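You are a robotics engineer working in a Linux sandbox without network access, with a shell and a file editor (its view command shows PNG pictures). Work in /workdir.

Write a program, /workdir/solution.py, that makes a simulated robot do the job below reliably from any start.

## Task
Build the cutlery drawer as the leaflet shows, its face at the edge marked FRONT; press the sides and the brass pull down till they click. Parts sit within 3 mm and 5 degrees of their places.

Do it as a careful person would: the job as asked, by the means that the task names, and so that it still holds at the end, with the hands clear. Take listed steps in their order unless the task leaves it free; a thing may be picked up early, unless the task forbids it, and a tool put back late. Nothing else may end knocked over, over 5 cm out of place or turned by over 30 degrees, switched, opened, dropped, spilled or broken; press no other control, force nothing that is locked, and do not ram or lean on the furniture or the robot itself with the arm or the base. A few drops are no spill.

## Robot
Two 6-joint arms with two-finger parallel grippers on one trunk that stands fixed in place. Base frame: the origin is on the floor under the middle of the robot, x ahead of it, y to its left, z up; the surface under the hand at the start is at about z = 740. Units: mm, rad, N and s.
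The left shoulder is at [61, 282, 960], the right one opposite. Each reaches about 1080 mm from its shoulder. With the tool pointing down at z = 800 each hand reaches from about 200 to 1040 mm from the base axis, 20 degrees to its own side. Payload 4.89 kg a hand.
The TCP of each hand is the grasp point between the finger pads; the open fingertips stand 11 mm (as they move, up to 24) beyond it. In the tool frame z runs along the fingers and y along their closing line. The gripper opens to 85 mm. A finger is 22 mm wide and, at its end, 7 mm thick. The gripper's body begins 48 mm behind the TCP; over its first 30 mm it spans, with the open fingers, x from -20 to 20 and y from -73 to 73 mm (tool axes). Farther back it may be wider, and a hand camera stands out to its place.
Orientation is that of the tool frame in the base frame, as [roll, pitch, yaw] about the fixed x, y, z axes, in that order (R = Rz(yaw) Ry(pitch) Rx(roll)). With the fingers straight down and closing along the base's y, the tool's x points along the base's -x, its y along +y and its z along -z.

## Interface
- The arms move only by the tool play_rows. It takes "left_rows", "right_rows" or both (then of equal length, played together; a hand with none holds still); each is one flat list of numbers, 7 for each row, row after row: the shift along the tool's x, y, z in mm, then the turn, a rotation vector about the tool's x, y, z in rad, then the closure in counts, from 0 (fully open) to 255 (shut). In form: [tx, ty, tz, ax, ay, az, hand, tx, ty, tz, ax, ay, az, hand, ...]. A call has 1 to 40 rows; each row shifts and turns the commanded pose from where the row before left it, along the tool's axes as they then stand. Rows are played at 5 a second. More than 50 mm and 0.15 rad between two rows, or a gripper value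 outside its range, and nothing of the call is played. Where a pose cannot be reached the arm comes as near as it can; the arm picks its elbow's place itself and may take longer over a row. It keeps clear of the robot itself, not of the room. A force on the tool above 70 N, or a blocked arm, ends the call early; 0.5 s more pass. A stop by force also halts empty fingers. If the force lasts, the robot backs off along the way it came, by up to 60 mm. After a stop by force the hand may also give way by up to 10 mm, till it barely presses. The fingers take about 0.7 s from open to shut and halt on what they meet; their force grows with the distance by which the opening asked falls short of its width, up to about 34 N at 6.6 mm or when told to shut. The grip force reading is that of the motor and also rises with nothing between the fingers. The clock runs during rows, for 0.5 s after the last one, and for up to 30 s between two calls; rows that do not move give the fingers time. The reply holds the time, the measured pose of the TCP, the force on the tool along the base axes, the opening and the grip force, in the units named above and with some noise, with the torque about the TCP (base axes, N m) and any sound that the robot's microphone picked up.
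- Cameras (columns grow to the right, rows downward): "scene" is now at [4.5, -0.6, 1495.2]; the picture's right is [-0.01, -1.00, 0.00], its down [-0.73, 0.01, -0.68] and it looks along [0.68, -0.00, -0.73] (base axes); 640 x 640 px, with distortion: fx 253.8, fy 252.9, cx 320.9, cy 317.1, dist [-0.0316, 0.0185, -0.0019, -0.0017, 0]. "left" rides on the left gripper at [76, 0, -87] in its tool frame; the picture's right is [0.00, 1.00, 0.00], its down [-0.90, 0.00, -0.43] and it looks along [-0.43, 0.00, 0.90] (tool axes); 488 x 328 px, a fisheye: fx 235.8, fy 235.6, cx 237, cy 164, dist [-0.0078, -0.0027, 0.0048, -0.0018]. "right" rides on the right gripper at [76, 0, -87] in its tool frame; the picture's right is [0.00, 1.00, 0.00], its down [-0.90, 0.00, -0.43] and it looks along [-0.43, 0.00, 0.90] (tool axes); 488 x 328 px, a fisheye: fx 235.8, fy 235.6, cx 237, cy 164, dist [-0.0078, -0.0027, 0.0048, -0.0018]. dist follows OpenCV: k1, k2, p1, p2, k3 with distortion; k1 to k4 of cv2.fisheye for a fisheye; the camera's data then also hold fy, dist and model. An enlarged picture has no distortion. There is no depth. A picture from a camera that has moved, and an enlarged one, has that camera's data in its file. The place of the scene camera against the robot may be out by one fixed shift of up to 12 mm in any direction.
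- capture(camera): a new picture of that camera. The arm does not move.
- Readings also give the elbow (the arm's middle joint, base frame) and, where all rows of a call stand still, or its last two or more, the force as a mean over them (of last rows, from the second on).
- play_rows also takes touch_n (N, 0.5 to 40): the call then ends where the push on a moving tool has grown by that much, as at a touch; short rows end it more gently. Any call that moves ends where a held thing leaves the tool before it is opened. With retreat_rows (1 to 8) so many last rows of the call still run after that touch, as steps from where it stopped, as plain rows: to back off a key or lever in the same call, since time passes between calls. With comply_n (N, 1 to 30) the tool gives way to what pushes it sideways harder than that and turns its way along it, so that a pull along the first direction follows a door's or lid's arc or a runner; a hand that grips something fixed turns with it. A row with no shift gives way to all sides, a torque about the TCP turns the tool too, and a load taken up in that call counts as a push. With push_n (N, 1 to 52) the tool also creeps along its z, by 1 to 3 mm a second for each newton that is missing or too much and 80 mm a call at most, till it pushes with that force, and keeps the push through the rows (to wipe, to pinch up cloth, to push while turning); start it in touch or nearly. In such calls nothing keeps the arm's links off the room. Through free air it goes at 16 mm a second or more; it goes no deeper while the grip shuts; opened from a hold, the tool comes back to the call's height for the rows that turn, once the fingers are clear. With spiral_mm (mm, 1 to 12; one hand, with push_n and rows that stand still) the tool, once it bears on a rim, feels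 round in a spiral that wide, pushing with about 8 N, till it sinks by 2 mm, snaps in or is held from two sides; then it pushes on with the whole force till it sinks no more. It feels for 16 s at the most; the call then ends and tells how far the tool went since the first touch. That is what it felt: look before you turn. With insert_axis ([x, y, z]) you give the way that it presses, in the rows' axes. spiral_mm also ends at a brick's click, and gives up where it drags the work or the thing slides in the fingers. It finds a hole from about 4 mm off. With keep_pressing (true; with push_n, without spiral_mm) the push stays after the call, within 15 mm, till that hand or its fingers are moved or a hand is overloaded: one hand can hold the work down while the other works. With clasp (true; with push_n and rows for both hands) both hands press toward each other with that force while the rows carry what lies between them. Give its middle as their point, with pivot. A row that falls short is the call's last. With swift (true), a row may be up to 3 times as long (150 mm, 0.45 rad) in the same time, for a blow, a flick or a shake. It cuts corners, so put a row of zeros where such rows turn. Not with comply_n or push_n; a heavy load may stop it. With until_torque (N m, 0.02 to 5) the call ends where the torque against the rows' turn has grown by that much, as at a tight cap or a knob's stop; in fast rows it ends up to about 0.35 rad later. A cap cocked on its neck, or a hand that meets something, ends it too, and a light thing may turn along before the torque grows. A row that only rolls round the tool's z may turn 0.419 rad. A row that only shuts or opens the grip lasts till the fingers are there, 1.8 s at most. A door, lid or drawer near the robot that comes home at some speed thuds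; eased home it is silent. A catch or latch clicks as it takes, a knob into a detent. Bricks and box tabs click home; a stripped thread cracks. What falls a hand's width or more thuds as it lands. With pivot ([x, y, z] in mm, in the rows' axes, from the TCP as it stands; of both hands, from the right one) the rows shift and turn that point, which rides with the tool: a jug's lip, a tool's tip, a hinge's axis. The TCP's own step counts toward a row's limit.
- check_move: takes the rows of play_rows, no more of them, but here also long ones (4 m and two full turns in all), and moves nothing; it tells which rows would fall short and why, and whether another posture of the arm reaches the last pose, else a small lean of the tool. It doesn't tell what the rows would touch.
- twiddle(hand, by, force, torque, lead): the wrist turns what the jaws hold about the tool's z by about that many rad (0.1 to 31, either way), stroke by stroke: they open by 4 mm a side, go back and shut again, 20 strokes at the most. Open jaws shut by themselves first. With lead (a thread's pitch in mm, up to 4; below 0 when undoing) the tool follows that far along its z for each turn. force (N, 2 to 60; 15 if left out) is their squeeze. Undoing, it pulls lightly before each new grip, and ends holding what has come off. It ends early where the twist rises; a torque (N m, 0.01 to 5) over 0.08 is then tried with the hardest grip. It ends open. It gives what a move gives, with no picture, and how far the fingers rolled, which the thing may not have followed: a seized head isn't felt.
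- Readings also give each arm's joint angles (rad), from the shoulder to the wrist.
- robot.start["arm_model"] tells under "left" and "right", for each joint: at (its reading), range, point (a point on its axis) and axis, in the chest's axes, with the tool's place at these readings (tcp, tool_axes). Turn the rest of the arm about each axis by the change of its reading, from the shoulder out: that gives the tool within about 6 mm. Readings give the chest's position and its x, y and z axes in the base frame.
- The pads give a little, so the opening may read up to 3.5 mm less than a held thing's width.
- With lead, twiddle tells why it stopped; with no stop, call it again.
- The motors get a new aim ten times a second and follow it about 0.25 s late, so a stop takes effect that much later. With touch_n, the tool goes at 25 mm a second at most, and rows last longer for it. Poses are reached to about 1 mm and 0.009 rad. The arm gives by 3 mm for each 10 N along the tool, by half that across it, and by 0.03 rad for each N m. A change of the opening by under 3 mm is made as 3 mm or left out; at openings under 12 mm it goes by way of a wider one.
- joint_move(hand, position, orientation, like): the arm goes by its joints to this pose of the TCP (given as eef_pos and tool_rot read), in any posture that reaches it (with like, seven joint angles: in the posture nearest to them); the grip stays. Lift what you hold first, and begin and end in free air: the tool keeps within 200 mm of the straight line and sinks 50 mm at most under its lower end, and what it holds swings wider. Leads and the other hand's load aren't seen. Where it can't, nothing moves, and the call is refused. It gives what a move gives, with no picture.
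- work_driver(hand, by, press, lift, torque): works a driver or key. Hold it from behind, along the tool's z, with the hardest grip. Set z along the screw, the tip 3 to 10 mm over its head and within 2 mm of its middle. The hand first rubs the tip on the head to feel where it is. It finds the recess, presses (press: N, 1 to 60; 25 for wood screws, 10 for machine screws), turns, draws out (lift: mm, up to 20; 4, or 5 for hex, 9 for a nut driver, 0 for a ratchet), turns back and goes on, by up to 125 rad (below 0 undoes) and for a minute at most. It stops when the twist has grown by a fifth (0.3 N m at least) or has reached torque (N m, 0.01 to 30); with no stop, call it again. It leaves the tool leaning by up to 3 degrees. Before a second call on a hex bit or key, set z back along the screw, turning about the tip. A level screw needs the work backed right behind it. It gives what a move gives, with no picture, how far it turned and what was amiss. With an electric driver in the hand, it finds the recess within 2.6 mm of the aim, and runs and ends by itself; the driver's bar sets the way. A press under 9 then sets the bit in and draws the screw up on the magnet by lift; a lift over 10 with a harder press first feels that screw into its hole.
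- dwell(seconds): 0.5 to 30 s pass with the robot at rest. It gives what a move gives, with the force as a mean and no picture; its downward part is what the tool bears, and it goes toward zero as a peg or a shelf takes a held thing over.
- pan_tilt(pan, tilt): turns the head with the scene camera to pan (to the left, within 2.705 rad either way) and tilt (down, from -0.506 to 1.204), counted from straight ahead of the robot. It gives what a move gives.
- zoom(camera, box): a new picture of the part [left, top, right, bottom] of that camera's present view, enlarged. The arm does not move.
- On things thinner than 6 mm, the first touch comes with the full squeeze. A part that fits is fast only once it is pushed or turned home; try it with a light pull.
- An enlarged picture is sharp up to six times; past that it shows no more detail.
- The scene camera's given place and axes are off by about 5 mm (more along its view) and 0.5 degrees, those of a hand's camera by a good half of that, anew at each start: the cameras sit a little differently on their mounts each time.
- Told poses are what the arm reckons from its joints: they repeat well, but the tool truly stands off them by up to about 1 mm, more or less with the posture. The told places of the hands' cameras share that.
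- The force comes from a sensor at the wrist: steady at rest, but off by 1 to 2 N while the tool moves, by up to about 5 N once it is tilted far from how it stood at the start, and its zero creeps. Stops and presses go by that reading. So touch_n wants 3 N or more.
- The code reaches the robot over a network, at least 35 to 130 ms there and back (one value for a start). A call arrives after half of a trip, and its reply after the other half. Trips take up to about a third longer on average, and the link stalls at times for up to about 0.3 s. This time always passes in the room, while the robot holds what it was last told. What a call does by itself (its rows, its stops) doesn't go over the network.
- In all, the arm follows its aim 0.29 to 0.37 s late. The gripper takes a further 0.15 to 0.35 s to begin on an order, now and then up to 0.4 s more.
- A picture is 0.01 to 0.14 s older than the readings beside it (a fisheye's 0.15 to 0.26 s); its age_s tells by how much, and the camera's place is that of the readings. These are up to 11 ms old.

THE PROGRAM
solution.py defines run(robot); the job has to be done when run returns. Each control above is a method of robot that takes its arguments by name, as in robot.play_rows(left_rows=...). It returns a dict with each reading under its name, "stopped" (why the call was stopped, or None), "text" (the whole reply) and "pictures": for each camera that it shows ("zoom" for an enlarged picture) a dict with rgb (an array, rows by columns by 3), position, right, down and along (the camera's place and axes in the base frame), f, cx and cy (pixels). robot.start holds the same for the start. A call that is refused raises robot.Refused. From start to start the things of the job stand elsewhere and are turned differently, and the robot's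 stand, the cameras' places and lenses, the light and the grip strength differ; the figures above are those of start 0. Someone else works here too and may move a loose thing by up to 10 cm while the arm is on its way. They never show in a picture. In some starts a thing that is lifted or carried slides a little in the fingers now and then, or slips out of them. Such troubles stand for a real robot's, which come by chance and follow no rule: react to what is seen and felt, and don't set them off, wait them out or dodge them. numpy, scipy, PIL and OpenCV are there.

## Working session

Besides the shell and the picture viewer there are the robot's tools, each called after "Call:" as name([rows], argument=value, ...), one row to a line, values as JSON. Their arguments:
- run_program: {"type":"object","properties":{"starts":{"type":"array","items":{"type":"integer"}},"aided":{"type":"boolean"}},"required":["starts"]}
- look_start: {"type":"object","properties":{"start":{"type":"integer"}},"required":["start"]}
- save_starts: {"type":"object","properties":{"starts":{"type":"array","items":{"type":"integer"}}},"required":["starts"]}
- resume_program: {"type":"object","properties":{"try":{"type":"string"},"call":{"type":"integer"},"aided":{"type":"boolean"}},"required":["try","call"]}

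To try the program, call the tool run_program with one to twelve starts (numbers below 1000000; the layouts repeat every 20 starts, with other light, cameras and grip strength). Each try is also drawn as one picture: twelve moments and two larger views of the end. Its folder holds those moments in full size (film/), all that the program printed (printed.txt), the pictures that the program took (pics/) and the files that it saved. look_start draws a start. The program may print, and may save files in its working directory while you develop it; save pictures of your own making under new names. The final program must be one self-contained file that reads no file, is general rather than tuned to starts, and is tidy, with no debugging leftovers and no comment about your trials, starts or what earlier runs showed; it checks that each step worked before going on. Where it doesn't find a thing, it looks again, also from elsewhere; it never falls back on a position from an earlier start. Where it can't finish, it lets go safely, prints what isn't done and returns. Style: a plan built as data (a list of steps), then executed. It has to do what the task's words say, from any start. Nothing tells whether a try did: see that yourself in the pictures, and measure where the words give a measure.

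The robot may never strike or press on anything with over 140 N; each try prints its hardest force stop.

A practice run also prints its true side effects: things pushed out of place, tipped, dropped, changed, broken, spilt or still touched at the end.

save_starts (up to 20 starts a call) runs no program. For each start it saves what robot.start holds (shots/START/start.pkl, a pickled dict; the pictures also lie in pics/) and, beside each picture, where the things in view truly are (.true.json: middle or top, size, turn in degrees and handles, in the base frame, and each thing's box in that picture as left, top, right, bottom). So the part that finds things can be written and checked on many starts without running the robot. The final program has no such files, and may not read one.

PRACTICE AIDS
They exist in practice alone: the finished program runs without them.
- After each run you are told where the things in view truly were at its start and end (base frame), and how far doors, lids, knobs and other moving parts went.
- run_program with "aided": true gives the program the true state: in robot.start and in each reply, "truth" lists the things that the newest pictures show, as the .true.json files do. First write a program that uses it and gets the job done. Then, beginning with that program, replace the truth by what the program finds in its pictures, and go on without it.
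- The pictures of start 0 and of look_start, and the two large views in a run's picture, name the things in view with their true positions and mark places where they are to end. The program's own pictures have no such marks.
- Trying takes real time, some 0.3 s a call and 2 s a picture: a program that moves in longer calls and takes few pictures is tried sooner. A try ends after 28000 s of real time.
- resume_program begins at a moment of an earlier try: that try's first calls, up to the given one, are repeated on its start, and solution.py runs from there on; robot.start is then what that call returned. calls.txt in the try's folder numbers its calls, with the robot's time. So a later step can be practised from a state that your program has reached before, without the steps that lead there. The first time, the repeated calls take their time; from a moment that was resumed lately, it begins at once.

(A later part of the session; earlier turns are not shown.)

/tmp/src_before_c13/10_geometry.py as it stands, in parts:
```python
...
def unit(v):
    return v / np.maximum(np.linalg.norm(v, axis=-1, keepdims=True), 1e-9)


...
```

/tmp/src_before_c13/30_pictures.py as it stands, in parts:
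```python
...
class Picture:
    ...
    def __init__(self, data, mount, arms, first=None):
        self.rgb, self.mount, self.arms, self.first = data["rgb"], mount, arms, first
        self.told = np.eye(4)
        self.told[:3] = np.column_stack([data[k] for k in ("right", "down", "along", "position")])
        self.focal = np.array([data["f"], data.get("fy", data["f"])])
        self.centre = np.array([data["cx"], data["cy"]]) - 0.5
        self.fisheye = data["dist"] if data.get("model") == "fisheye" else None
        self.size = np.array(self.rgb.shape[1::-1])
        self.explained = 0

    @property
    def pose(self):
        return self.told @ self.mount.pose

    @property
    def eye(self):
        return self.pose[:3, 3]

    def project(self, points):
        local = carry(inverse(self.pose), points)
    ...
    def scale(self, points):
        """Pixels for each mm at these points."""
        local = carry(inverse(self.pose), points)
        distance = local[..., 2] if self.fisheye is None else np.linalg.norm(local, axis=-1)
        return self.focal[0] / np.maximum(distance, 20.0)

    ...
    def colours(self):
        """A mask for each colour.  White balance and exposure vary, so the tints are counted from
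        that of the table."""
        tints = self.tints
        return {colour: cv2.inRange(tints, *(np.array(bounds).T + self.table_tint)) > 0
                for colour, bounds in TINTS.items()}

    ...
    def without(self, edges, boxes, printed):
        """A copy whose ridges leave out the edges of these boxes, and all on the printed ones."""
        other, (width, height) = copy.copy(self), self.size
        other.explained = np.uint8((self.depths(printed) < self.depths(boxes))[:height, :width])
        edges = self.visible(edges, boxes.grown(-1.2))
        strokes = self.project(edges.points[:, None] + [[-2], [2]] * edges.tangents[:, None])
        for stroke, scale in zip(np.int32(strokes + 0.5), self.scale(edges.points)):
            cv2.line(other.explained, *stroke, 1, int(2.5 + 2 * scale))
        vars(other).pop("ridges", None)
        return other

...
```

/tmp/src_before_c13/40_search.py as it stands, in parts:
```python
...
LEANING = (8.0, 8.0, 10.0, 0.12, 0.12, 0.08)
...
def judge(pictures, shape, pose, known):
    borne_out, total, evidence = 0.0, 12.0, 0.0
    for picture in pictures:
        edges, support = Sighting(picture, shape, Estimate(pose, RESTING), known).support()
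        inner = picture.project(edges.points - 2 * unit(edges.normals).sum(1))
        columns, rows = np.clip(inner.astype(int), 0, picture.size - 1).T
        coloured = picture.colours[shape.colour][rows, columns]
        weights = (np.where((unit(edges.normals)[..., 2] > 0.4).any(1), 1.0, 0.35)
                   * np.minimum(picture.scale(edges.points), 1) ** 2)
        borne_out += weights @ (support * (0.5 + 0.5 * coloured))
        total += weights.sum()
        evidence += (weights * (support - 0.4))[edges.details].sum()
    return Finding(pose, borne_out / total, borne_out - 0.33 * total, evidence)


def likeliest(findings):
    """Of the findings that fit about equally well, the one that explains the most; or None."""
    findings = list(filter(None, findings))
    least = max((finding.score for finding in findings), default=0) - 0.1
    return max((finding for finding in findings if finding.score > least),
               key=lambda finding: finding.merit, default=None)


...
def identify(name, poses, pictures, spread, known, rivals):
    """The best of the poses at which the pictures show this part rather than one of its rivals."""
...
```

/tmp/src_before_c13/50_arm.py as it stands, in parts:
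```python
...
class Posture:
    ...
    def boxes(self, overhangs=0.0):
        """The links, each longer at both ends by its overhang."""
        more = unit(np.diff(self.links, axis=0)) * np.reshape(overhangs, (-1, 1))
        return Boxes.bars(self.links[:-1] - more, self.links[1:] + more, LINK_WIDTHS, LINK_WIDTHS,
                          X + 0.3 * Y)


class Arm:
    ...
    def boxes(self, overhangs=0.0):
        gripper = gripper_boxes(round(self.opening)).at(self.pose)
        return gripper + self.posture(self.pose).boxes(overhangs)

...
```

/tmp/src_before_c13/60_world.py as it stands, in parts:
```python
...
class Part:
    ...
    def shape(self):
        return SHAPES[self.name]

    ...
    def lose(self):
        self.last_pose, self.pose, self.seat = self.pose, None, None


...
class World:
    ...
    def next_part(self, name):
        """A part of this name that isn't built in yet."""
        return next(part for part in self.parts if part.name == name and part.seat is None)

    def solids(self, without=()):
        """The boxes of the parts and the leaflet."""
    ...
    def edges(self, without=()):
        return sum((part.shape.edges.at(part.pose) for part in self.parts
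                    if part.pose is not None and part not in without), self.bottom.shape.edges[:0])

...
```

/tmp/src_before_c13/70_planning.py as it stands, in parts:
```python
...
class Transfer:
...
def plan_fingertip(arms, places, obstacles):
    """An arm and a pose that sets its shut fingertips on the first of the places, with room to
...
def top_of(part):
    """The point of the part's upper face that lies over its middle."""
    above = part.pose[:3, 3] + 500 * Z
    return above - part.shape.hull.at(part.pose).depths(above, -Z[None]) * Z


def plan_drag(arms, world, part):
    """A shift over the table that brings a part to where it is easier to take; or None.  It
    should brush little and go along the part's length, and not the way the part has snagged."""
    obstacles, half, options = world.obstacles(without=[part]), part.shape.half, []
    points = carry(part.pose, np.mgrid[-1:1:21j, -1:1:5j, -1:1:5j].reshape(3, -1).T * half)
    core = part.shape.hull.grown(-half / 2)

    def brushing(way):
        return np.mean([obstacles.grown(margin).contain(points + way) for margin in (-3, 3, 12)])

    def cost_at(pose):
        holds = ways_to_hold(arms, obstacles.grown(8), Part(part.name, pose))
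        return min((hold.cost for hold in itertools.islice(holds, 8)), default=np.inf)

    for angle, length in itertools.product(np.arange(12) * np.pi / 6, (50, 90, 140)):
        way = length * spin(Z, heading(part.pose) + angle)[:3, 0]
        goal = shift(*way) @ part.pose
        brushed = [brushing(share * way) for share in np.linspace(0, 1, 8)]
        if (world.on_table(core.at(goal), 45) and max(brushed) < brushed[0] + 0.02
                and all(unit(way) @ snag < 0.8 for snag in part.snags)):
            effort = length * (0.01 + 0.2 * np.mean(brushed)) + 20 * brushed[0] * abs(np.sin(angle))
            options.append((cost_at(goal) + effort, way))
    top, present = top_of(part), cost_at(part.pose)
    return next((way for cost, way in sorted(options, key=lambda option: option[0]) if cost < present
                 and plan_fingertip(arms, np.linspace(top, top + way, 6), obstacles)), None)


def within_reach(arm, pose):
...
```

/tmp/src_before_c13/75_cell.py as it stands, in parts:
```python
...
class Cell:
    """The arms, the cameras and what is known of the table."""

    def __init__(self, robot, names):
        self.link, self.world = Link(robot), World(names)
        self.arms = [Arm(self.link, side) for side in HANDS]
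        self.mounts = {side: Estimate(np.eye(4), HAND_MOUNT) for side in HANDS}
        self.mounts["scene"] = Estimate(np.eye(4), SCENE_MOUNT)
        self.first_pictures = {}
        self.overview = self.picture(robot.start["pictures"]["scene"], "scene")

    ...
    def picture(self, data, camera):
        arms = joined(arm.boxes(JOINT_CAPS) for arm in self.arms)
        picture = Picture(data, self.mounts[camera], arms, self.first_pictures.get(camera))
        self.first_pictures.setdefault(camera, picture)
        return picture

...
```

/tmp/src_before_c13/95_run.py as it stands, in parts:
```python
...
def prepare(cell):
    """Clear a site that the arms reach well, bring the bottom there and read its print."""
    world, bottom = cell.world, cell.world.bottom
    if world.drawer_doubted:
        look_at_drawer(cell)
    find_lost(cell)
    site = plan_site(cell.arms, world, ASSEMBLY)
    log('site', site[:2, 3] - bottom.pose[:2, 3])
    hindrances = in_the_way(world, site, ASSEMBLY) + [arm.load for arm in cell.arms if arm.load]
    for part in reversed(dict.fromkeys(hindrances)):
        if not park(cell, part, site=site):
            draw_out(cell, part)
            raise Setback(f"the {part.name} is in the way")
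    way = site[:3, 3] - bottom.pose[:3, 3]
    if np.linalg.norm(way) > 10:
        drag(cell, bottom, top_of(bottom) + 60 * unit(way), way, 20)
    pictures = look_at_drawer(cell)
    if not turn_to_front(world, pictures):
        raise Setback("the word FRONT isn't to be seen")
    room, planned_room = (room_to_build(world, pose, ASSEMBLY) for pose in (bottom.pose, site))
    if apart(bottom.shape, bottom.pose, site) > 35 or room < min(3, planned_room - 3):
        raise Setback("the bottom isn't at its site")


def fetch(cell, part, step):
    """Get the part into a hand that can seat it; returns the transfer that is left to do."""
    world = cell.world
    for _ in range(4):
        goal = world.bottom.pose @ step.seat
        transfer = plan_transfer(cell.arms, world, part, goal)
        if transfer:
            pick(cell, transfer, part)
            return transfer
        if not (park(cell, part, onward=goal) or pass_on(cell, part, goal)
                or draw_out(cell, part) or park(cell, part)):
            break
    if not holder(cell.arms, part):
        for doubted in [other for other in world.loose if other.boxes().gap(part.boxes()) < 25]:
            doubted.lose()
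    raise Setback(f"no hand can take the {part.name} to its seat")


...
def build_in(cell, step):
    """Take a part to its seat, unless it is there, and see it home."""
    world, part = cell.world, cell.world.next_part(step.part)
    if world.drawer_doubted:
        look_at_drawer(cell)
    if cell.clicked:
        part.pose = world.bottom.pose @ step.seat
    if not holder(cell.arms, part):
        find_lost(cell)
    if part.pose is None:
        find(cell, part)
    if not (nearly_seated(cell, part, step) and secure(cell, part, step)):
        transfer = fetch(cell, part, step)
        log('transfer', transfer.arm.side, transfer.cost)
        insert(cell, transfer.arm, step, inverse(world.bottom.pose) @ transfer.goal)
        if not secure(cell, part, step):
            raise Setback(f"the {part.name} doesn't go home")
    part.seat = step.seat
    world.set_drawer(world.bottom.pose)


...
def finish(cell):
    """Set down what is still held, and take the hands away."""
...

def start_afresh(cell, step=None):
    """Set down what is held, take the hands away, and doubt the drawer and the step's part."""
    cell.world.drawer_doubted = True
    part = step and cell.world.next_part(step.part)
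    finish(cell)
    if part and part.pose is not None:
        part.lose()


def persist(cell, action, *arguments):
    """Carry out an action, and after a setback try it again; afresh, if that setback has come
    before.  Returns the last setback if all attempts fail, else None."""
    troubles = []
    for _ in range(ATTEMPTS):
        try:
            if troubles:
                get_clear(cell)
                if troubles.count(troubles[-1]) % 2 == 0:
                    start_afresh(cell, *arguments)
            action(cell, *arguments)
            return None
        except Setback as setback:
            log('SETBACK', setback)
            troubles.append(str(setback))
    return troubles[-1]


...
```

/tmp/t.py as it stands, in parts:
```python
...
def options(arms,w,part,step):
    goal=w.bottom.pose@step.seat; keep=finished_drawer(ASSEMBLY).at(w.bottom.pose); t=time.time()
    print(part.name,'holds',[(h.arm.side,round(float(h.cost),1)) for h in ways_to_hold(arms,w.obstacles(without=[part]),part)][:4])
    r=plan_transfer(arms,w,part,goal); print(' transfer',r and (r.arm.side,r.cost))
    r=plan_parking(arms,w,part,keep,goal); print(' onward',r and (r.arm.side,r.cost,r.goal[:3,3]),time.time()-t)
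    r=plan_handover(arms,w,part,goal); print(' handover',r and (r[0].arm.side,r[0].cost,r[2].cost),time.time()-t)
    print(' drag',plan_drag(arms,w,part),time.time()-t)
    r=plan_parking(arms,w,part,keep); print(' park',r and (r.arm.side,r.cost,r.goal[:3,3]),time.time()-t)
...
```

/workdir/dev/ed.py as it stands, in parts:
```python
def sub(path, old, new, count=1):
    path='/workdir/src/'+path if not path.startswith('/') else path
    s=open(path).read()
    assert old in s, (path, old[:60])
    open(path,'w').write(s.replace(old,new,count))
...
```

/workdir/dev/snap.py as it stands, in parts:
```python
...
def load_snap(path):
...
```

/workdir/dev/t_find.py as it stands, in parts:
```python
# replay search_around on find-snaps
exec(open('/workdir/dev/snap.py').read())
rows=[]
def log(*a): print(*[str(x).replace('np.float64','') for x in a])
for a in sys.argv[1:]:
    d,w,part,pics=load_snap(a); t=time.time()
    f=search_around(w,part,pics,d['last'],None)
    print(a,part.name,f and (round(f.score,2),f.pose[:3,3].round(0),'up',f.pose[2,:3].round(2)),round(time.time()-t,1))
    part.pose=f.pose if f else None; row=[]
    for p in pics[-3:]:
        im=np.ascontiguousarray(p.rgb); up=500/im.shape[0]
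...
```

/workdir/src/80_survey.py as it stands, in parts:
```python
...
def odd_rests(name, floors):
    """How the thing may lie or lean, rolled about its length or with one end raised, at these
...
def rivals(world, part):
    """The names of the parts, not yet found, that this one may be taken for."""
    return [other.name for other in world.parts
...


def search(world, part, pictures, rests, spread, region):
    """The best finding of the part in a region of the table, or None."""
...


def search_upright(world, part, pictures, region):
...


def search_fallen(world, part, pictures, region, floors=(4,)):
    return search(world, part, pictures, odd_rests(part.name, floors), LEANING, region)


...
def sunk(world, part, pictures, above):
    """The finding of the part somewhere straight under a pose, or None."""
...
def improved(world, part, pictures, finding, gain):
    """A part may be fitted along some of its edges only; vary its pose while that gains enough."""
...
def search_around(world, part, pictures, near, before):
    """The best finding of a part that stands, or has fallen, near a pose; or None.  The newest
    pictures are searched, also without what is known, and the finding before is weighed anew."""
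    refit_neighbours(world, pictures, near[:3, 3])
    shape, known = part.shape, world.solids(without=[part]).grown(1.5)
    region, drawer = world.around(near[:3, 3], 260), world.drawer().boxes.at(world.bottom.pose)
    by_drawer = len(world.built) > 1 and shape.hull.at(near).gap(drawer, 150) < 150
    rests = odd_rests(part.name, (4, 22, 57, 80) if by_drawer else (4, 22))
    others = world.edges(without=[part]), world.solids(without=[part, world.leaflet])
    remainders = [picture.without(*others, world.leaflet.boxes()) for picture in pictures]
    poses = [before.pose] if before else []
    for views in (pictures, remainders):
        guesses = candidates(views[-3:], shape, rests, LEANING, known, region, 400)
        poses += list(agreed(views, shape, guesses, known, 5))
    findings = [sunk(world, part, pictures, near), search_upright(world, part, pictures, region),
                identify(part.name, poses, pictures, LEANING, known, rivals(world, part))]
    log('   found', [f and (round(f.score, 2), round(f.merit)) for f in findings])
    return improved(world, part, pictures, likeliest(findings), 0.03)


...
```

```bash
cd /workdir; export OMP_NUM_THREADS=1 OPENBLAS_NUM_THREADS=1; timeout 500 python3 dev/t_find.py 031_start204:46 031_start204:40; python3 - <<'E'
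exec(open('/workdir/dev/snap.py').read())
d,w,part,pics=load_snap('031_start204:46')
for p in w.parts: print(p.name, None if p.pose is None else p.pose[:3,3].round(0))
print(d['last'])
E
ls runs/031_start204/pics | head -40
```

```text
   found [((0.39), 29), ((0.22), -48), ((0.74), 148)]
031_start204:46 till (np.float64(0.74), array([833.,  97., 817.]), 'up', array([ 0.01, -0.15, -0.99])) 11.2
   found [((0.73), 336), ((0.73), 336), ((0.73), 336)]
031_start204:40 face (np.float64(0.73), array([ 949., -436.,  787.]), 'up', array([-0.,  0.,  1.])) 14.3
bottom [ 835. -102.  746.]
left side [866. 119. 784.]
right side [866.  75. 784.]
inner front [ 776. -446.  784.]
back [ 821. -446.  784.]
cross divider [ 865. -258.  762.]
long divider [867. 160. 772.]
long divider [866. 197. 772.]
long divider [867. 236. 772.]
short divider [820. 274. 772.]
short divider [912. 273. 772.]
face [ 949. -436.  788.]
pull [874. 357. 748.]
till None
[[  0.97  -0.26   0.04 784.51]
 [ -0.01   0.09   1.    14.67]
 [ -0.26  -0.96   0.09 802.91]
 [  0.     0.     0.     1.  ]]
000_left.json
000_left.png
000_right.json
000_right.png
000_scene.json
000_scene.png
005_zoom.json
005_zoom.png
006_zoom.json
006_zoom.png
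007_zoom.json
007_zoom.png
008_zoom.json
008_zoom.png
009_zoom.json
009_zoom.png
010_zoom.json
010_zoom.png
014_left.json
014_left.png
016_left.json
016_left.png
019_left.json
019_left.png
027_right.json
027_right.png
029_right.json
029_right.png
032_right.json
032_right.png
040_left.json
040_left.png
045_right.json
045_right.png
048_right.json
048_right.png
049_zoom.json
049_zoom.png
050_zoom.json
050_zoom.png
```

View /workdir/pics/v.png

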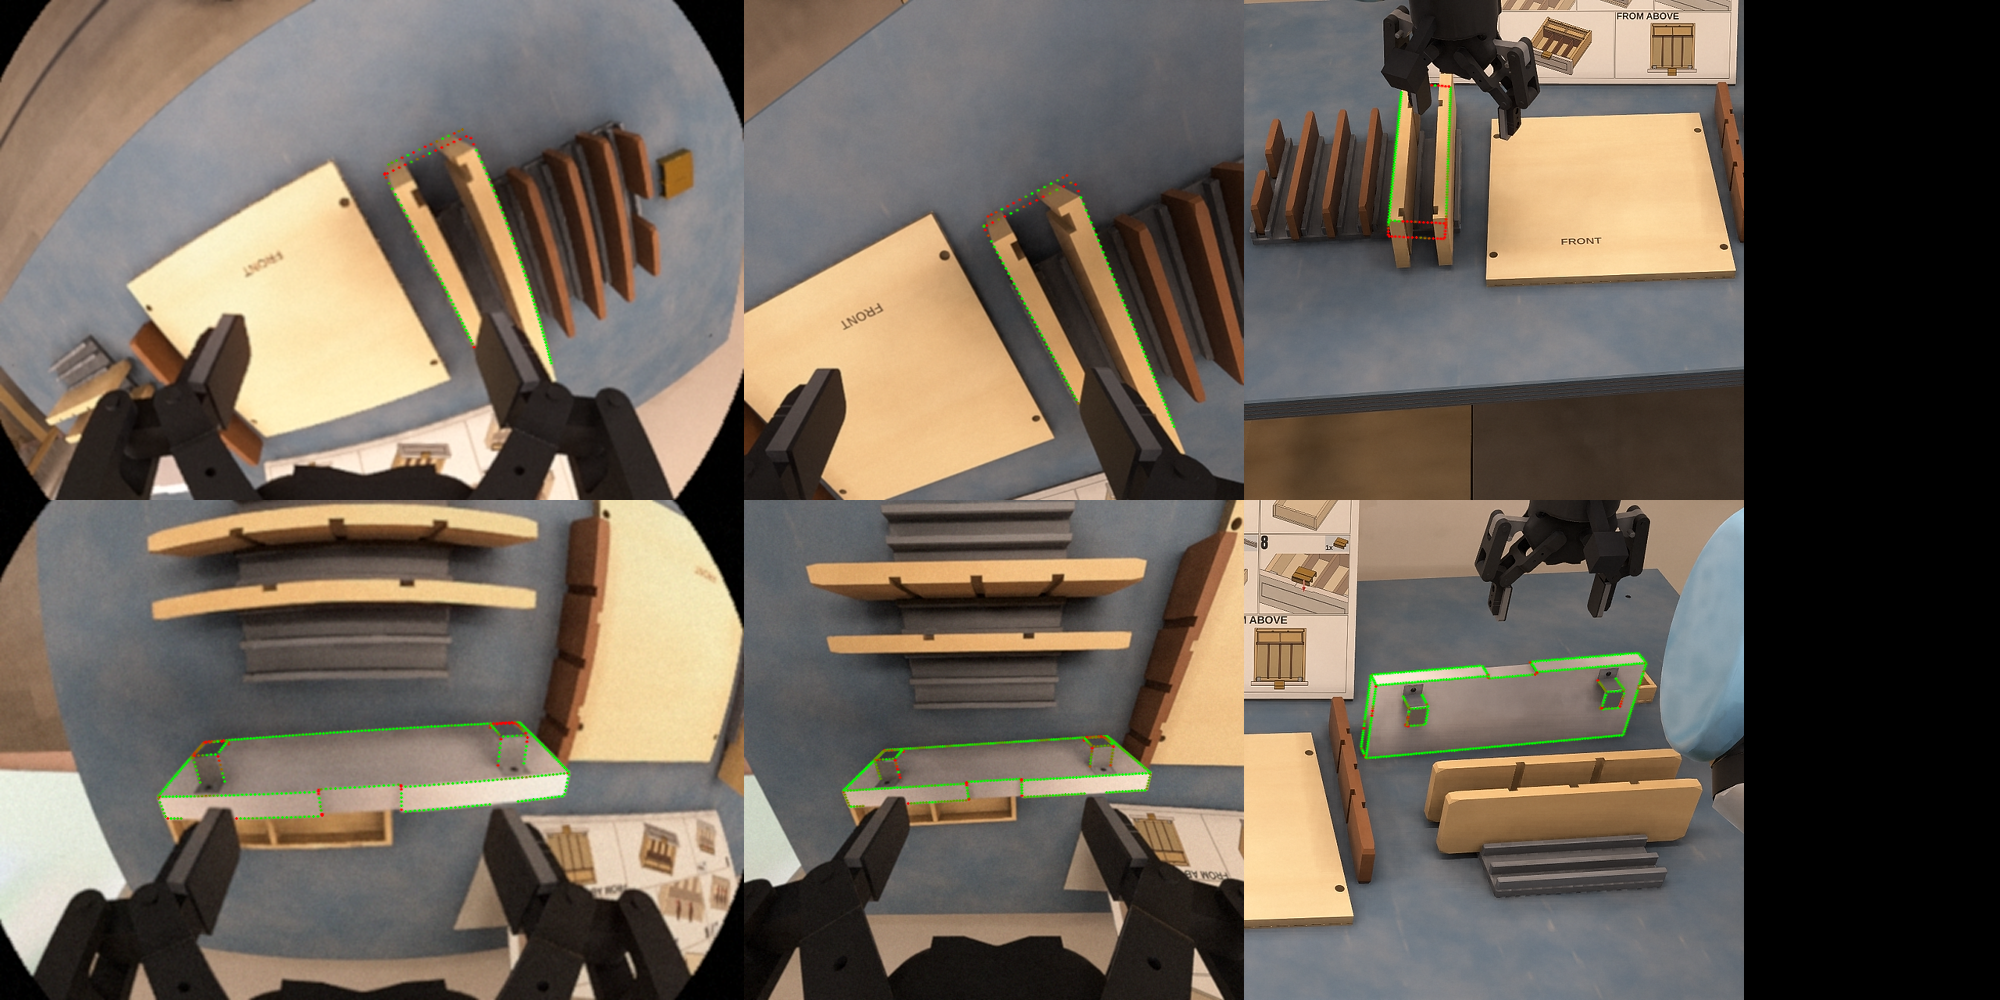

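```bash
cd /workdir; export OMP_NUM_THREADS=1 OPENBLAS_NUM_THREADS=1; cat dev/t_find3.py; cat dev/cmp_find.py; ls /tmp/*new4* /workdir/dev/*new4* /workdir/data/*new4* 2>/dev/null
```

```text
# regression: search_around on the first look_for after each drop.  args: TAG 0|1
exec(open('/workdir/dev/snap.py').read())
out={}
for run,seq in pickle.load(open('/workdir/data/findset.pkl','rb'))[int(sys.argv[2])::2]:
    prev=None
    for n in seq[:3]:
        d,w,part,pics=load_snap(f'{run}:{n}'); t=time.process_time()
        r=search_around(w,part,pics,d['last'],*([prev] if search_around.__code__.co_argcount>4 else [])); prev=r
        out[f'{run}:{n}']=(part.name,r and r.score,r and r.pose,time.process_time()-t)
pickle.dump(out,open(f'/tmp/find_{sys.argv[1]}_{sys.argv[2]}.pkl','wb'))
exec(open('/workdir/dev/common.py').read())
L=lambda t:{**pickle.load(open(f'/tmp/find_{t}_0.pkl','rb')),**pickle.load(open(f'/tmp/find_{t}_1.pkl','rb'))}
A,B=L(sys.argv[1]),L(sys.argv[2]); print(len(A),np.mean([v[3] for v in A.values()]),np.mean([v[3] for v in B.values()]))
for k in sorted(A):
    a,b=A[k],B[k]
    if a[2] is None or b[2] is None:
        if (a[2] is None)!=(b[2] is None): print(k,a[:2],b[:2])
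        continue
    S=SHAPES[a[0]]; dist=apart(S,nearest_alike(S,a[2],b[2]),b[2])
    if dist>3 or abs(a[1]-b[1])>0.05: print(k,a[0],'%.2f %.2f'%(a[1],b[1]),round(dist),a[2][:3,3].round(0),a[2][2,:3].round(1),b[2][:3,3].round(0),b[2][2,:3].round(1))
/tmp/find_new4_0.pkl
/tmp/find_new4_1.pkl
```

```bash
cd /workdir; export OMP_NUM_THREADS=1 OPENBLAS_NUM_THREADS=1; python3 - <<'E'
exec(open('dev/ed.py').read())
sub('30_pictures.py','''        self.explained = 0
''','''        self.explained = np.zeros(self.rgb.shape[:2], np.uint8)
''')
sub('30_pictures.py','''        """A copy whose ridges leave out the edges of these boxes, and all on the printed ones."""''',
'''        """A copy in which the edges of these boxes, and all on the printed ones, don't count."""''')
sub('30_pictures.py','''    @property
    def smooth(self):''','''    def at_points(self, image, points):
        """The image at the pixels that show the points."""
        columns, rows = np.clip(np.int32(self.project(points) + 0.5), 0, self.size - 1).T
        return image[rows, columns]

    @property
    def smooth(self):''')
sub('40_search.py','''        inner = picture.project(edges.points - 2 * unit(edges.normals).sum(1))
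        columns, rows = np.clip(inner.astype(int), 0, picture.size - 1).T
        coloured = picture.colours[shape.colour][rows, columns]
        weights = (np.where((unit(edges.normals)[..., 2] > 0.4).any(1), 1.0, 0.35)
                   * np.minimum(picture.scale(edges.points), 1) ** 2)
''','''        inner = edges.points - 2 * unit(edges.normals).sum(1)
        coloured = picture.at_points(picture.colours[shape.colour], inner)
        weights = (np.where((unit(edges.normals)[..., 2] > 0.4).any(1), 1.0, 0.35)
                   * np.minimum(picture.scale(edges.points), 1) ** 2
                   * (picture.at_points(picture.explained, edges.points) == 0))
''')
sub('80_survey.py','''def search_fallen(world, part, pictures, region, floors=(4,)):
    return search(world, part, pictures, odd_rests(part.name, floors), LEANING, region)
''','''def unexplained(world, part, pictures):
    """The pictures without the edges of the other things that are known."""
    others = world.edges(without=[part]), world.solids(without=[part, world.leaflet])
    return [picture.without(*others, world.leaflet.boxes()) for picture in pictures]


def search_fallen(world, part, pictures, region):
    pictures = unexplained(world, part, pictures)
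    return search(world, part, pictures, odd_rests(part.name, (4,)), LEANING, region)
''')
sub('80_survey.py','''    others = world.edges(without=[part]), world.solids(without=[part, world.leaflet])
    remainders = [picture.without(*others, world.leaflet.boxes()) for picture in pictures]
    poses = [before.pose] if before else []
''','''    remainders = unexplained(world, part, pictures)
    poses = [before.pose] if before else []
''')
sub('80_survey.py','''    findings = [sunk(world, part, pictures, near), search_upright(world, part, pictures, region),
                identify(part.name, poses, pictures, LEANING, known, rivals(world, part))]
    log('   found', [f and (round(f.score, 2), round(f.merit)) for f in findings])
    return improved(world, part, pictures, likeliest(findings), 0.03)
''','''    upright_pose = search_upright(world, part, pictures, region)
    findings = [sunk(world, part, remainders, near),
                upright_pose and judge(remainders, shape, upright_pose.pose, known),
                identify(part.name, poses, remainders, LEANING, known, rivals(world, part))]
    log('   found', [f and (round(f.score, 2), round(f.merit)) for f in findings])
    return improved(world, part, remainders, likeliest(findings), 0.03)
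''')
E
timeout 500 python3 dev/t_find.py 031_start204:46 031_start204:40 031_start204:170 031_start204:174 030_start28:193
(python3 dev/t_find3.py new5 0 > /tmp/f0.txt 2>&1 &) ; (python3 dev/t_find3.py new5 1 > /tmp/f1.txt 2>&1 &)
```

```text
   found [((0.02), -85), ((0.05), -79), ((0.12), -12)]
031_start204:46 till (np.float64(0.12), array([833.,  97., 817.]), 'up', array([ 0.01, -0.15, -0.99])) 11.2
   found [((0.72), 317), ((0.72), 318), ((0.72), 317)]
031_start204:40 face (np.float64(0.72), array([ 949., -436.,  787.]), 'up', array([-0., -0.,  1.])) 15.4
   found [None, None, ((0.32), -2)]
031_start204:170 till (np.float64(0.32), array([848.,  95., 801.]), 'up', array([ 0.25, -0.94,  0.25])) 9.3
   found [None, None, ((0.23), -26)]
031_start204:174 till (np.float64(0.23), array([855.,  96., 792.]), 'up', array([0.  , 0.99, 0.14])) 15.9
   found [None, ((0.37), 15), ((0.84), 210)]
030_start28:193 left side (np.float64(0.84), array([825., 173., 773.]), 'up', array([ 0.  , -0.99,  0.14])) 18.2
```

```bash
cd /workdir; python3 - <<'E'
exec(open('dev/ed.py').read())
sub('75_cell.py','''    """The arms, the cameras and what is known of the table."""
''','''    """The arms, the cameras, what is known of the table, and the part that is being dealt with."""
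''')
sub('75_cell.py','''        self.first_pictures = {}
''','''        self.first_pictures, self.part = {}, None
''')
sub('95_run.py','''    for part in reversed(dict.fromkeys(hindrances)):
        if not park''','''    for part in reversed(dict.fromkeys(hindrances)):
        cell.part = part
        if not park''')
sub('95_run.py','''    way = site[:3, 3] - bottom.pose[:3, 3]
''','''    way, cell.part = site[:3, 3] - bottom.pose[:3, 3], None
''')
sub('95_run.py','''    world, part = cell.world, cell.world.next_part(step.part)
    if world.drawer_doubted:''','''    world = cell.world
    part = cell.part = world.next_part(step.part)
    if world.drawer_doubted:''')
sub('95_run.py','''    part.seat = step.seat
    world.set_drawer''','''    part.seat, cell.part = step.seat, None
    world.set_drawer''')
sub('95_run.py','''def start_afresh(cell, step=None):
    """Set down what is held, take the hands away, and doubt the drawer and the step's part."""
    cell.world.drawer_doubted = True
    part = step and cell.world.next_part(step.part)
    finish(cell)
    if part and part.pose is not None:
        part.lose()
''','''def start_afresh(cell):
    """Set down what is held, take the hands away, and doubt the drawer and the part at issue."""
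    cell.world.drawer_doubted = True
    finish(cell)
    if cell.part and cell.part.pose is not None:
        cell.part.lose()
''')
sub('95_run.py','''start_afresh(cell, *arguments)''','''start_afresh(cell)''')
sub('70_planning.py','''    top, present = top_of(part), cost_at(part.pose)
    return next((way for cost, way in sorted(options, key=lambda option: option[0]) if cost < present
                 and plan_fingertip(arms, np.linspace(top, top + way, 6), obstacles)), None)
''','''    top, present = top_of(part), cost_at(part.pose)
    options.sort(key=lambda option: option[0])
    return next((way for cost, way in options if cost < present
                 and plan_fingertip(arms, np.linspace(top, top + way, 6), obstacles)), None)
''')
E
grep -n "start_afresh" -r src dev/*.py; awk '/^STEP 5 /,/^STEP 6 /' runs/031_start205/log.txt | sed -E 's/np.float64//g; s/ +/ /g' | cut -c1-150;  awk '/^STEP 4 /,/^STEP 5 /' runs/031_start206/log.txt | sed -E 's/np.float64//g; s/ +/ /g' | cut -c1-150; awk '/^STEP 7 /,/^STEP 8 /' runs/031_start206/log.txt | sed -E 's/np.float64//g; s/ +/ /g' | cut -c1-150;  awk '/^STEP 11 /,/^STEP 12 /' runs/031_start203/log.txt | sed -E 's/np.float64//g; s/ +/ /g' | cut -c1-150
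```

```text
src/95_run.py:150:def start_afresh(cell):
src/95_run.py:167:                    start_afresh(cell)
STEP 5 #166 back
[334s #166 cpu75] build_in back
[334s #166 cpu75] pick back
 scores ((0.82), (0.82))
 confirm [-1.4 -0.6 0. -0. -0. 0.5] err None
 scores ((0.86), (0.85))
 confirm [ 0.3 -0.2 0. -0. -0. -0.8] err None
transfer right 3.2721993406241587
[347s #175 cpu75] insert right back 
 drawer 0.88
 part 0.78 [ 0.5 -0.7 1.3 0.1 0.6 -0.1] err None drawer [0.3 0.7 1.1] err None
 drawer 0.89
 part 0.80 [ 0.6 -0.1 -0.5 0.1 -0.8 -0.1] err None drawer [ 0.4 -0.2 0. ] err None
 rim 63.5 force [-1. -0.9 9.1] [-0.02, 0.01, 0.01]
 rim 63.5 force [0.8 1.9 9.3] [-0.07, -0.16, 0.0]
 rim 63.5 force [-0.8 -0.5 9.5] [-0.05, -0.04, 0.01]
 short 68.7 (0, 0)
 drawer 0.89
 part 0.81 [-0.9 -0.2 0.4 0.1 -0.3 0. ] err None drawer [-0.8 0.1 0. ] err None
 drawer 0.88
 part 0.79 [ 0.1 0. -0.6 0.1 -0.4 0.1] err None drawer [ 0.2 -0.3 -0.2] err None
 rim 63.5 force [-0.5 2.3 3.7] [-0.34, -0.08, 0.03]
 rim 63.5 force [ 0.1 -1.1 2.1] [-0.35, -0.01, 0.02]
 rim 63.5 force [-1.6 1.8 2.5] [-0.26, 0.07, 0.08]
 rim 63.5 force [-0.1 0.1 2.4] [-0.42, -0.05, 0.15]
 short 64.3 (0, 0)
 drawer 0.89
 part 0.79 [ 1.5 -0.2 0.2 0.1 -28.9 0. ] err None drawer [ 0.4 0.3 -0.2] err None
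 drawer 0.89
 part 0.80 [-0.7 0.3 0.1 -0. 0.6 0.1] err None drawer [-0.6 -0.2 0.2] err None
 rim 63.5 force [-1.6 -0.7 9.8] [0.0, 0.03, 0.02]
 rim 63.5 force [ 0.2 2. 10.2] [-0.09, -0.07, 0.01]
 rim 63.5 force [ 0.6 -0.5 10.2] [-0.03, -0.06, 0.04]
 short 68.8 (0, 1.5)
 drawer 0.88
 part 0.81 [ 0.7 0. 0.1 0. 1.9 -0. ] err None drawer [ 0.5 0.4 -0.2] err None
 drawer 0.88
 part 0.78 [-0.1 0. -0.4 0.1 0.3 0. ] err None drawer [ 0. -0.4 -0. ] err None
 rim 63.5 force [-0.3 -0.2 0.2] [-0.02, -0.03, 0.0]
 rim 58 force [0.1 0.5 0.1] [-0.09, 0.0, 0.02]
 short 0.7 (0, -1.5)
[427s #230 cpu79] secure back back
[427s #230 cpu79] inspect back 
 drawer 0.84
 part 0.88 [-0. -1.7 0.6 0.4 -0.3 -0.1] err None drawer [ 0.1 0. -0.6] err None
 off [-0.1 -0.8 0.7 0.4 -0.3 -0.2]
STEP 6 #233 cross divider
STEP 4 #144 inner front
[301s #144 cpu70] build_in inner front
[301s #144 cpu70] pick inner front
 scores ((0.86), (0.86))
 confirm [-0.7 -0.2 0. -0. 0. -1.8] err None
 scores ((0.89), (0.87))
 confirm [ 0.5 0. 0. 0. 0. -0.4] err None
transfer right 0.05640365418137344
[317s #153 cpu70] insert right inner front 
 drawer 0.89
 part 0.83 [ 0.4 -0.8 -0.1 0.4 -6.9 0.4] err None drawer [-0.3 -0.2 -0.1] err None
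 drawer 0.89
 part 0.84 [ 0.1 -0. -0.4 0.3 2. 0.3] err None drawer [ 0.1 -0.3 0.4] err None
 rim 63.5 force [-0.2 -0.5 2.1] [0.21, 0.06, 0.08]
 short 63.5 (0, 0)
 drawer 0.89
 part 0.81 [ 0.1 0. -0. 0.1 23.8 0.3] err None drawer [-0.2 0.1 -0.7] err None
 drawer 0.87
 part 0.81 [-0.4 0.6 1.5 0.2 1.5 0.3] err None drawer [-0. 0.7 0.3] err None
 drawer 0.88
 part 0.85 [-0. -0.7 -1.4 0.1 1.1 0.4] err None drawer [-0.1 -0.7 -0.1] err None
 rim 63.5 force [0. 0.4 1. ] [0.04, -0.03, -0.13]
 rim 58 force [0.4 0.6 0.8] [0.01, -0.02, -0.09]
 short -0.5 (0, 0)
[358s #182 cpu73] secure inner front inner front
[358s #182 cpu73] inspect inner front 
 drawer 0.91
 part 0.83 [ 0.4 -0.1 -0.2 -0.8 -1.3 -0.4] err None drawer [0. 0.3 0.5] err None
 off [ 0.1 0.2 -0.2 -0.8 -1.3 -0.7]
STEP 5 #185 back
STEP 7 #239 long divider
[445s #239 cpu76] build_in long divider
[445s #239 cpu76] pick long divider
 scores ((0.9), (0.9))
 confirm [-1. -0.5 0. -0. 0. 0.6] err None
 scores ((0.85), (0.69))
 confirm [-0.5 -0.1 0. -0. 0. -0.1] err None
transfer left 1.2182992240509776
[465s #251 cpu77] insert left long divider 
 drawer 0.83
 part 0.75 [ 0.6 -0.1 -0.6 0. 8. 0.1] err None drawer [ 0.5 -0.7 -1.2] err None
 drawer 0.86
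 part 0.67 [-0. -0. 0.2 -0. 0.3 0.2] err None drawer [-0.8 0.7 -0.5] err None
 rim 63.5 force [ 0.7 1.2 -0.5] [-0.05, 0.14, -0.03]
 rim 63.5 force [ 0.5 0.2 -0.3] [-0.02, 0.1, 0.01]
 rim 58 force [ 0.9 0.8 -0.5] [-0.11, 0.15, 0.02]
 rim 58 force [ 0. 0.6 -0.4] [-0.09, 0.03, 0.02]
 rim 40.5 force [-1.5 -0.1 5.1] [0.04, -0.33, 0.04]
 rim 40.5 force [ 0.9 -0.7 4.5] [0.04, -0.31, 0.05]
 rim 40.5 force [-0.1 -0.7 3.4] [0.13, -0.2, 0.04]
 short 41.5 (0, 0)
 drawer 0.83
 part 0.77 [ 0.7 0.2 -0.3 0. -21.1 0.1] err None drawer [ 0.2 -0.3 0.5] err None
 drawer 0.85
 part 0.62 [-0.1 -0. 0.1 -0. 0.2 0.2] err None drawer [-0.4 0. -0.6] err None
 rim 63.5 force [-0.1 -0.2 0.3] [0.03, 0.08, 0.01]
 rim 58 force [ 0.4 -0.1 0.4] [0.0, 0.14, 0.03]
 rim 40.5 force [-0.4 0.5 -0.2] [-0.06, 0.09, -0.01]
 rim 35 force [-1. 0.4 -0.1] [-0.02, 0.02, 0.01]
 short -0.6 (0, 0)
[541s #293 cpu78] secure long divider long divider
[541s #293 cpu78] inspect long divider 
 drawer 0.83
 part 0.84 [ 0.1 -0. -0.2 5.4 7.6 5.7] err None drawer [0.8 0.2 1. ] err None
 off [-0. 0.1 -0.2 5.4 7.6 5.5]
STEP 8 #296 long divider
STEP 11 #421 short divider
[770s #421 cpu173] build_in short divider
[770s #421 cpu173] pick short divider
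 scores ((0.77), (0.77))
 confirm [ 0.4 0.5 0. 0. 0. -5.8] err None
 scores ((0.71), (0.65))
 confirm [ 0. -0.3 0. 0. 0. -6.6] err None
transfer left 1.279052473428521
[782s #431 cpu173] insert left short divider 
 drawer 0.69
 part 0.63 [-0.9 -0. -4.6 -0. -7.6 0. ] err None drawer [-0.2 0.4 0. ] err None
 drawer 0.68
 part 0.64 [ 0.2 0.5 -0.1 -0. 2.5 -0. ] err None drawer [ 0.2 -0. -0.3] err None
 rim 63.5 force [-0.1 -0.1 0.1] [0.13, -0.05, 0.0]
 rim 58 force [0.3 0. 0.2] [0.1, 0.02, 0.0]
 rim 40.5 force [ 0.7 -0.2 -0.2] [0.09, 0.04, 0.0]
 rim 35 force [0.8 0.6 0.1] [0.04, 0.05, 0.01]
 short 6.8 (0, 0)
[816s #451 cpu177] secure short divider short divider
[816s #451 cpu177] inspect short divider 
 drawer 0.71
 part 0.80 [ 0.1 0. -0.2 -1.2 -0.1 -2. ] err None drawer [-0.1 0. 0.9] err None
 off [-0.3 -0.1 -0.2 -1.2 -0.1 -1.8]
STEP 12 #456 face
```

```bash
cd /workdir; for i in $(seq 57); do pgrep -f t_find3 >/dev/null || break; sleep 10; done; pgrep -f t_find3
```

```text
11447
11449
```

```bash
cd /workdir; for i in $(seq 57); do pgrep -f "t_find3.py new5" >/dev/null || break; sleep 10; done; ls /tmp/find_new5*; cat /tmp/f0.txt /tmp/f1.txt | tail
```

```text
/tmp/find_new5_1.pkl
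```

```bash
cd /workdir; for i in $(seq 57); do [ -f /tmp/find_new5_0.pkl ] && break; sleep 10; done; python3 dev/cmp_find.py new4 new5
```

```text
113 18.99932199933628 21.39520480661062
028_start24:141 left side 0.43 0.46 19 [743.  61. 857.] [0.3 0.4 0.9] [743.  66. 852.] [0.3 0.2 0.9]
028_start25:787 face 0.14 0.03 27 [468.  -9. 787.] [-0.  0.  1.] [463. -11. 803.] [0.1 0.  1. ]
028_start25:791 face 0.24 0.12 0 [728.  98. 854.] [ 0.2 -1.   0. ] [728.  98. 854.] [ 0.2 -1.   0. ]
028_start27:691 short divider 0.55 0.64 289 [548.  67. 822.] [-0.   0.1  1. ] [757. 199. 760.] [-0.   0.6  0.8]
028_start27:695 short divider 0.42 0.64 289 [548.  67. 822.] [-0.   0.1  1. ] [757. 199. 761.] [-0.   0.6  0.8]
028_start27:703 short divider 0.48 0.66 286 [585.  12. 816.] [-0.1 -0.   1. ] [757. 199. 760.] [-0.   0.6  0.8]
028_start28:76 pull 0.58 0.56 53 [835.   4. 755.] [0.1 0.3 0.9] [834.   3. 757.] [-0.1  0.3 -1. ]
028_start29:488 short divider 0.53 0.65 162 [685.  15. 790.] [0. 0. 1.] [757. 131. 775.] [-0.5  0.9  0.1]
028_start29:492 short divider 0.51 0.65 40 [757. 129. 790.] [-0.3  1.  -0. ] [757. 131. 774.] [-0.5  0.9  0. ]
028_start29:500 short divider 0.42 0.64 133 [645. 119. 786.] [-0.1  0.   1. ] [759. 131. 772.] [-0.6  0.8  0. ]
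030_start28:217 left side 0.89 0.78 89 [817. 163. 806.] [-0.   1.   0.1] [816. 114. 783.] [0.  0.1 1. ]
```

```bash
cd /workdir; export OMP_NUM_THREADS=1 OPENBLAS_NUM_THREADS=1; timeout 500 python3 dev/t_find.py 028_start27:691 028_start29:488 030_start28:217; python3 - <<'E'
exec(open('/workdir/dev/snap.py').read())
d,w,part,pics=load_snap('030_start28:217')
for p in w.parts: print(p.name, None if p.pose is None else (p.pose[:3,3].round(0), p.pose[2,:3].round(2)))
print(d['last'])
E
```

```text
   found [((0.06), -20), ((0.05), -9), ((0.59), 17)]
028_start27:691 short divider (np.float64(0.64), array([757., 199., 760.]), 'up', array([-0.02,  0.58,  0.82])) 11.6
   found [((0.03), -39), ((0.02), -15), ((0.5), 19)]
028_start29:488 short divider (np.float64(0.65), array([757., 131., 775.]), 'up', array([-0.48,  0.87,  0.07])) 13.4
   found [((0.03), -171), ((0.7), 71), ((0.78), 116)]
030_start28:217 left side (np.float64(0.78), array([816., 114., 783.]), 'up', array([0.  , 0.05, 1.  ])) 15.0
bottom (array([695., -95., 746.]), array([0., 0., 1.]))
left side None
right side (array([816., 124., 784.]), array([-0.,  0.,  1.]))
inner front (array([ 725., -396.,  784.]), array([-0.,  0.,  1.]))
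back (array([ 770., -396.,  784.]), array([0., 0., 1.]))
cross divider (array([715., 420., 762.]), array([-0., -0.,  1.]))
long divider (array([817., 210., 772.]), array([ 0., -0.,  1.]))
long divider (array([816., 285., 772.]), array([-0., -0.,  1.]))
long divider (array([816., 247., 772.]), array([ 0., -0.,  1.]))
short divider (array([771., 324., 772.]), array([-0.,  0.,  1.]))
short divider (array([862., 323., 772.]), array([-0.,  0.,  1.]))
face (array([ 865., -455.,  788.]), array([-0., -0.,  1.]))
pull (array([615., 245., 748.]), array([0., 0., 1.]))
till (array([1067., -407.,  751.]), array([-0.,  0.,  1.]))
[[ -1.    -0.     0.   737.27]
 [  0.    -1.     0.    69.3 ]
 [  0.    -0.     1.   784.  ]
 [  0.     0.     0.     1.  ]]
```

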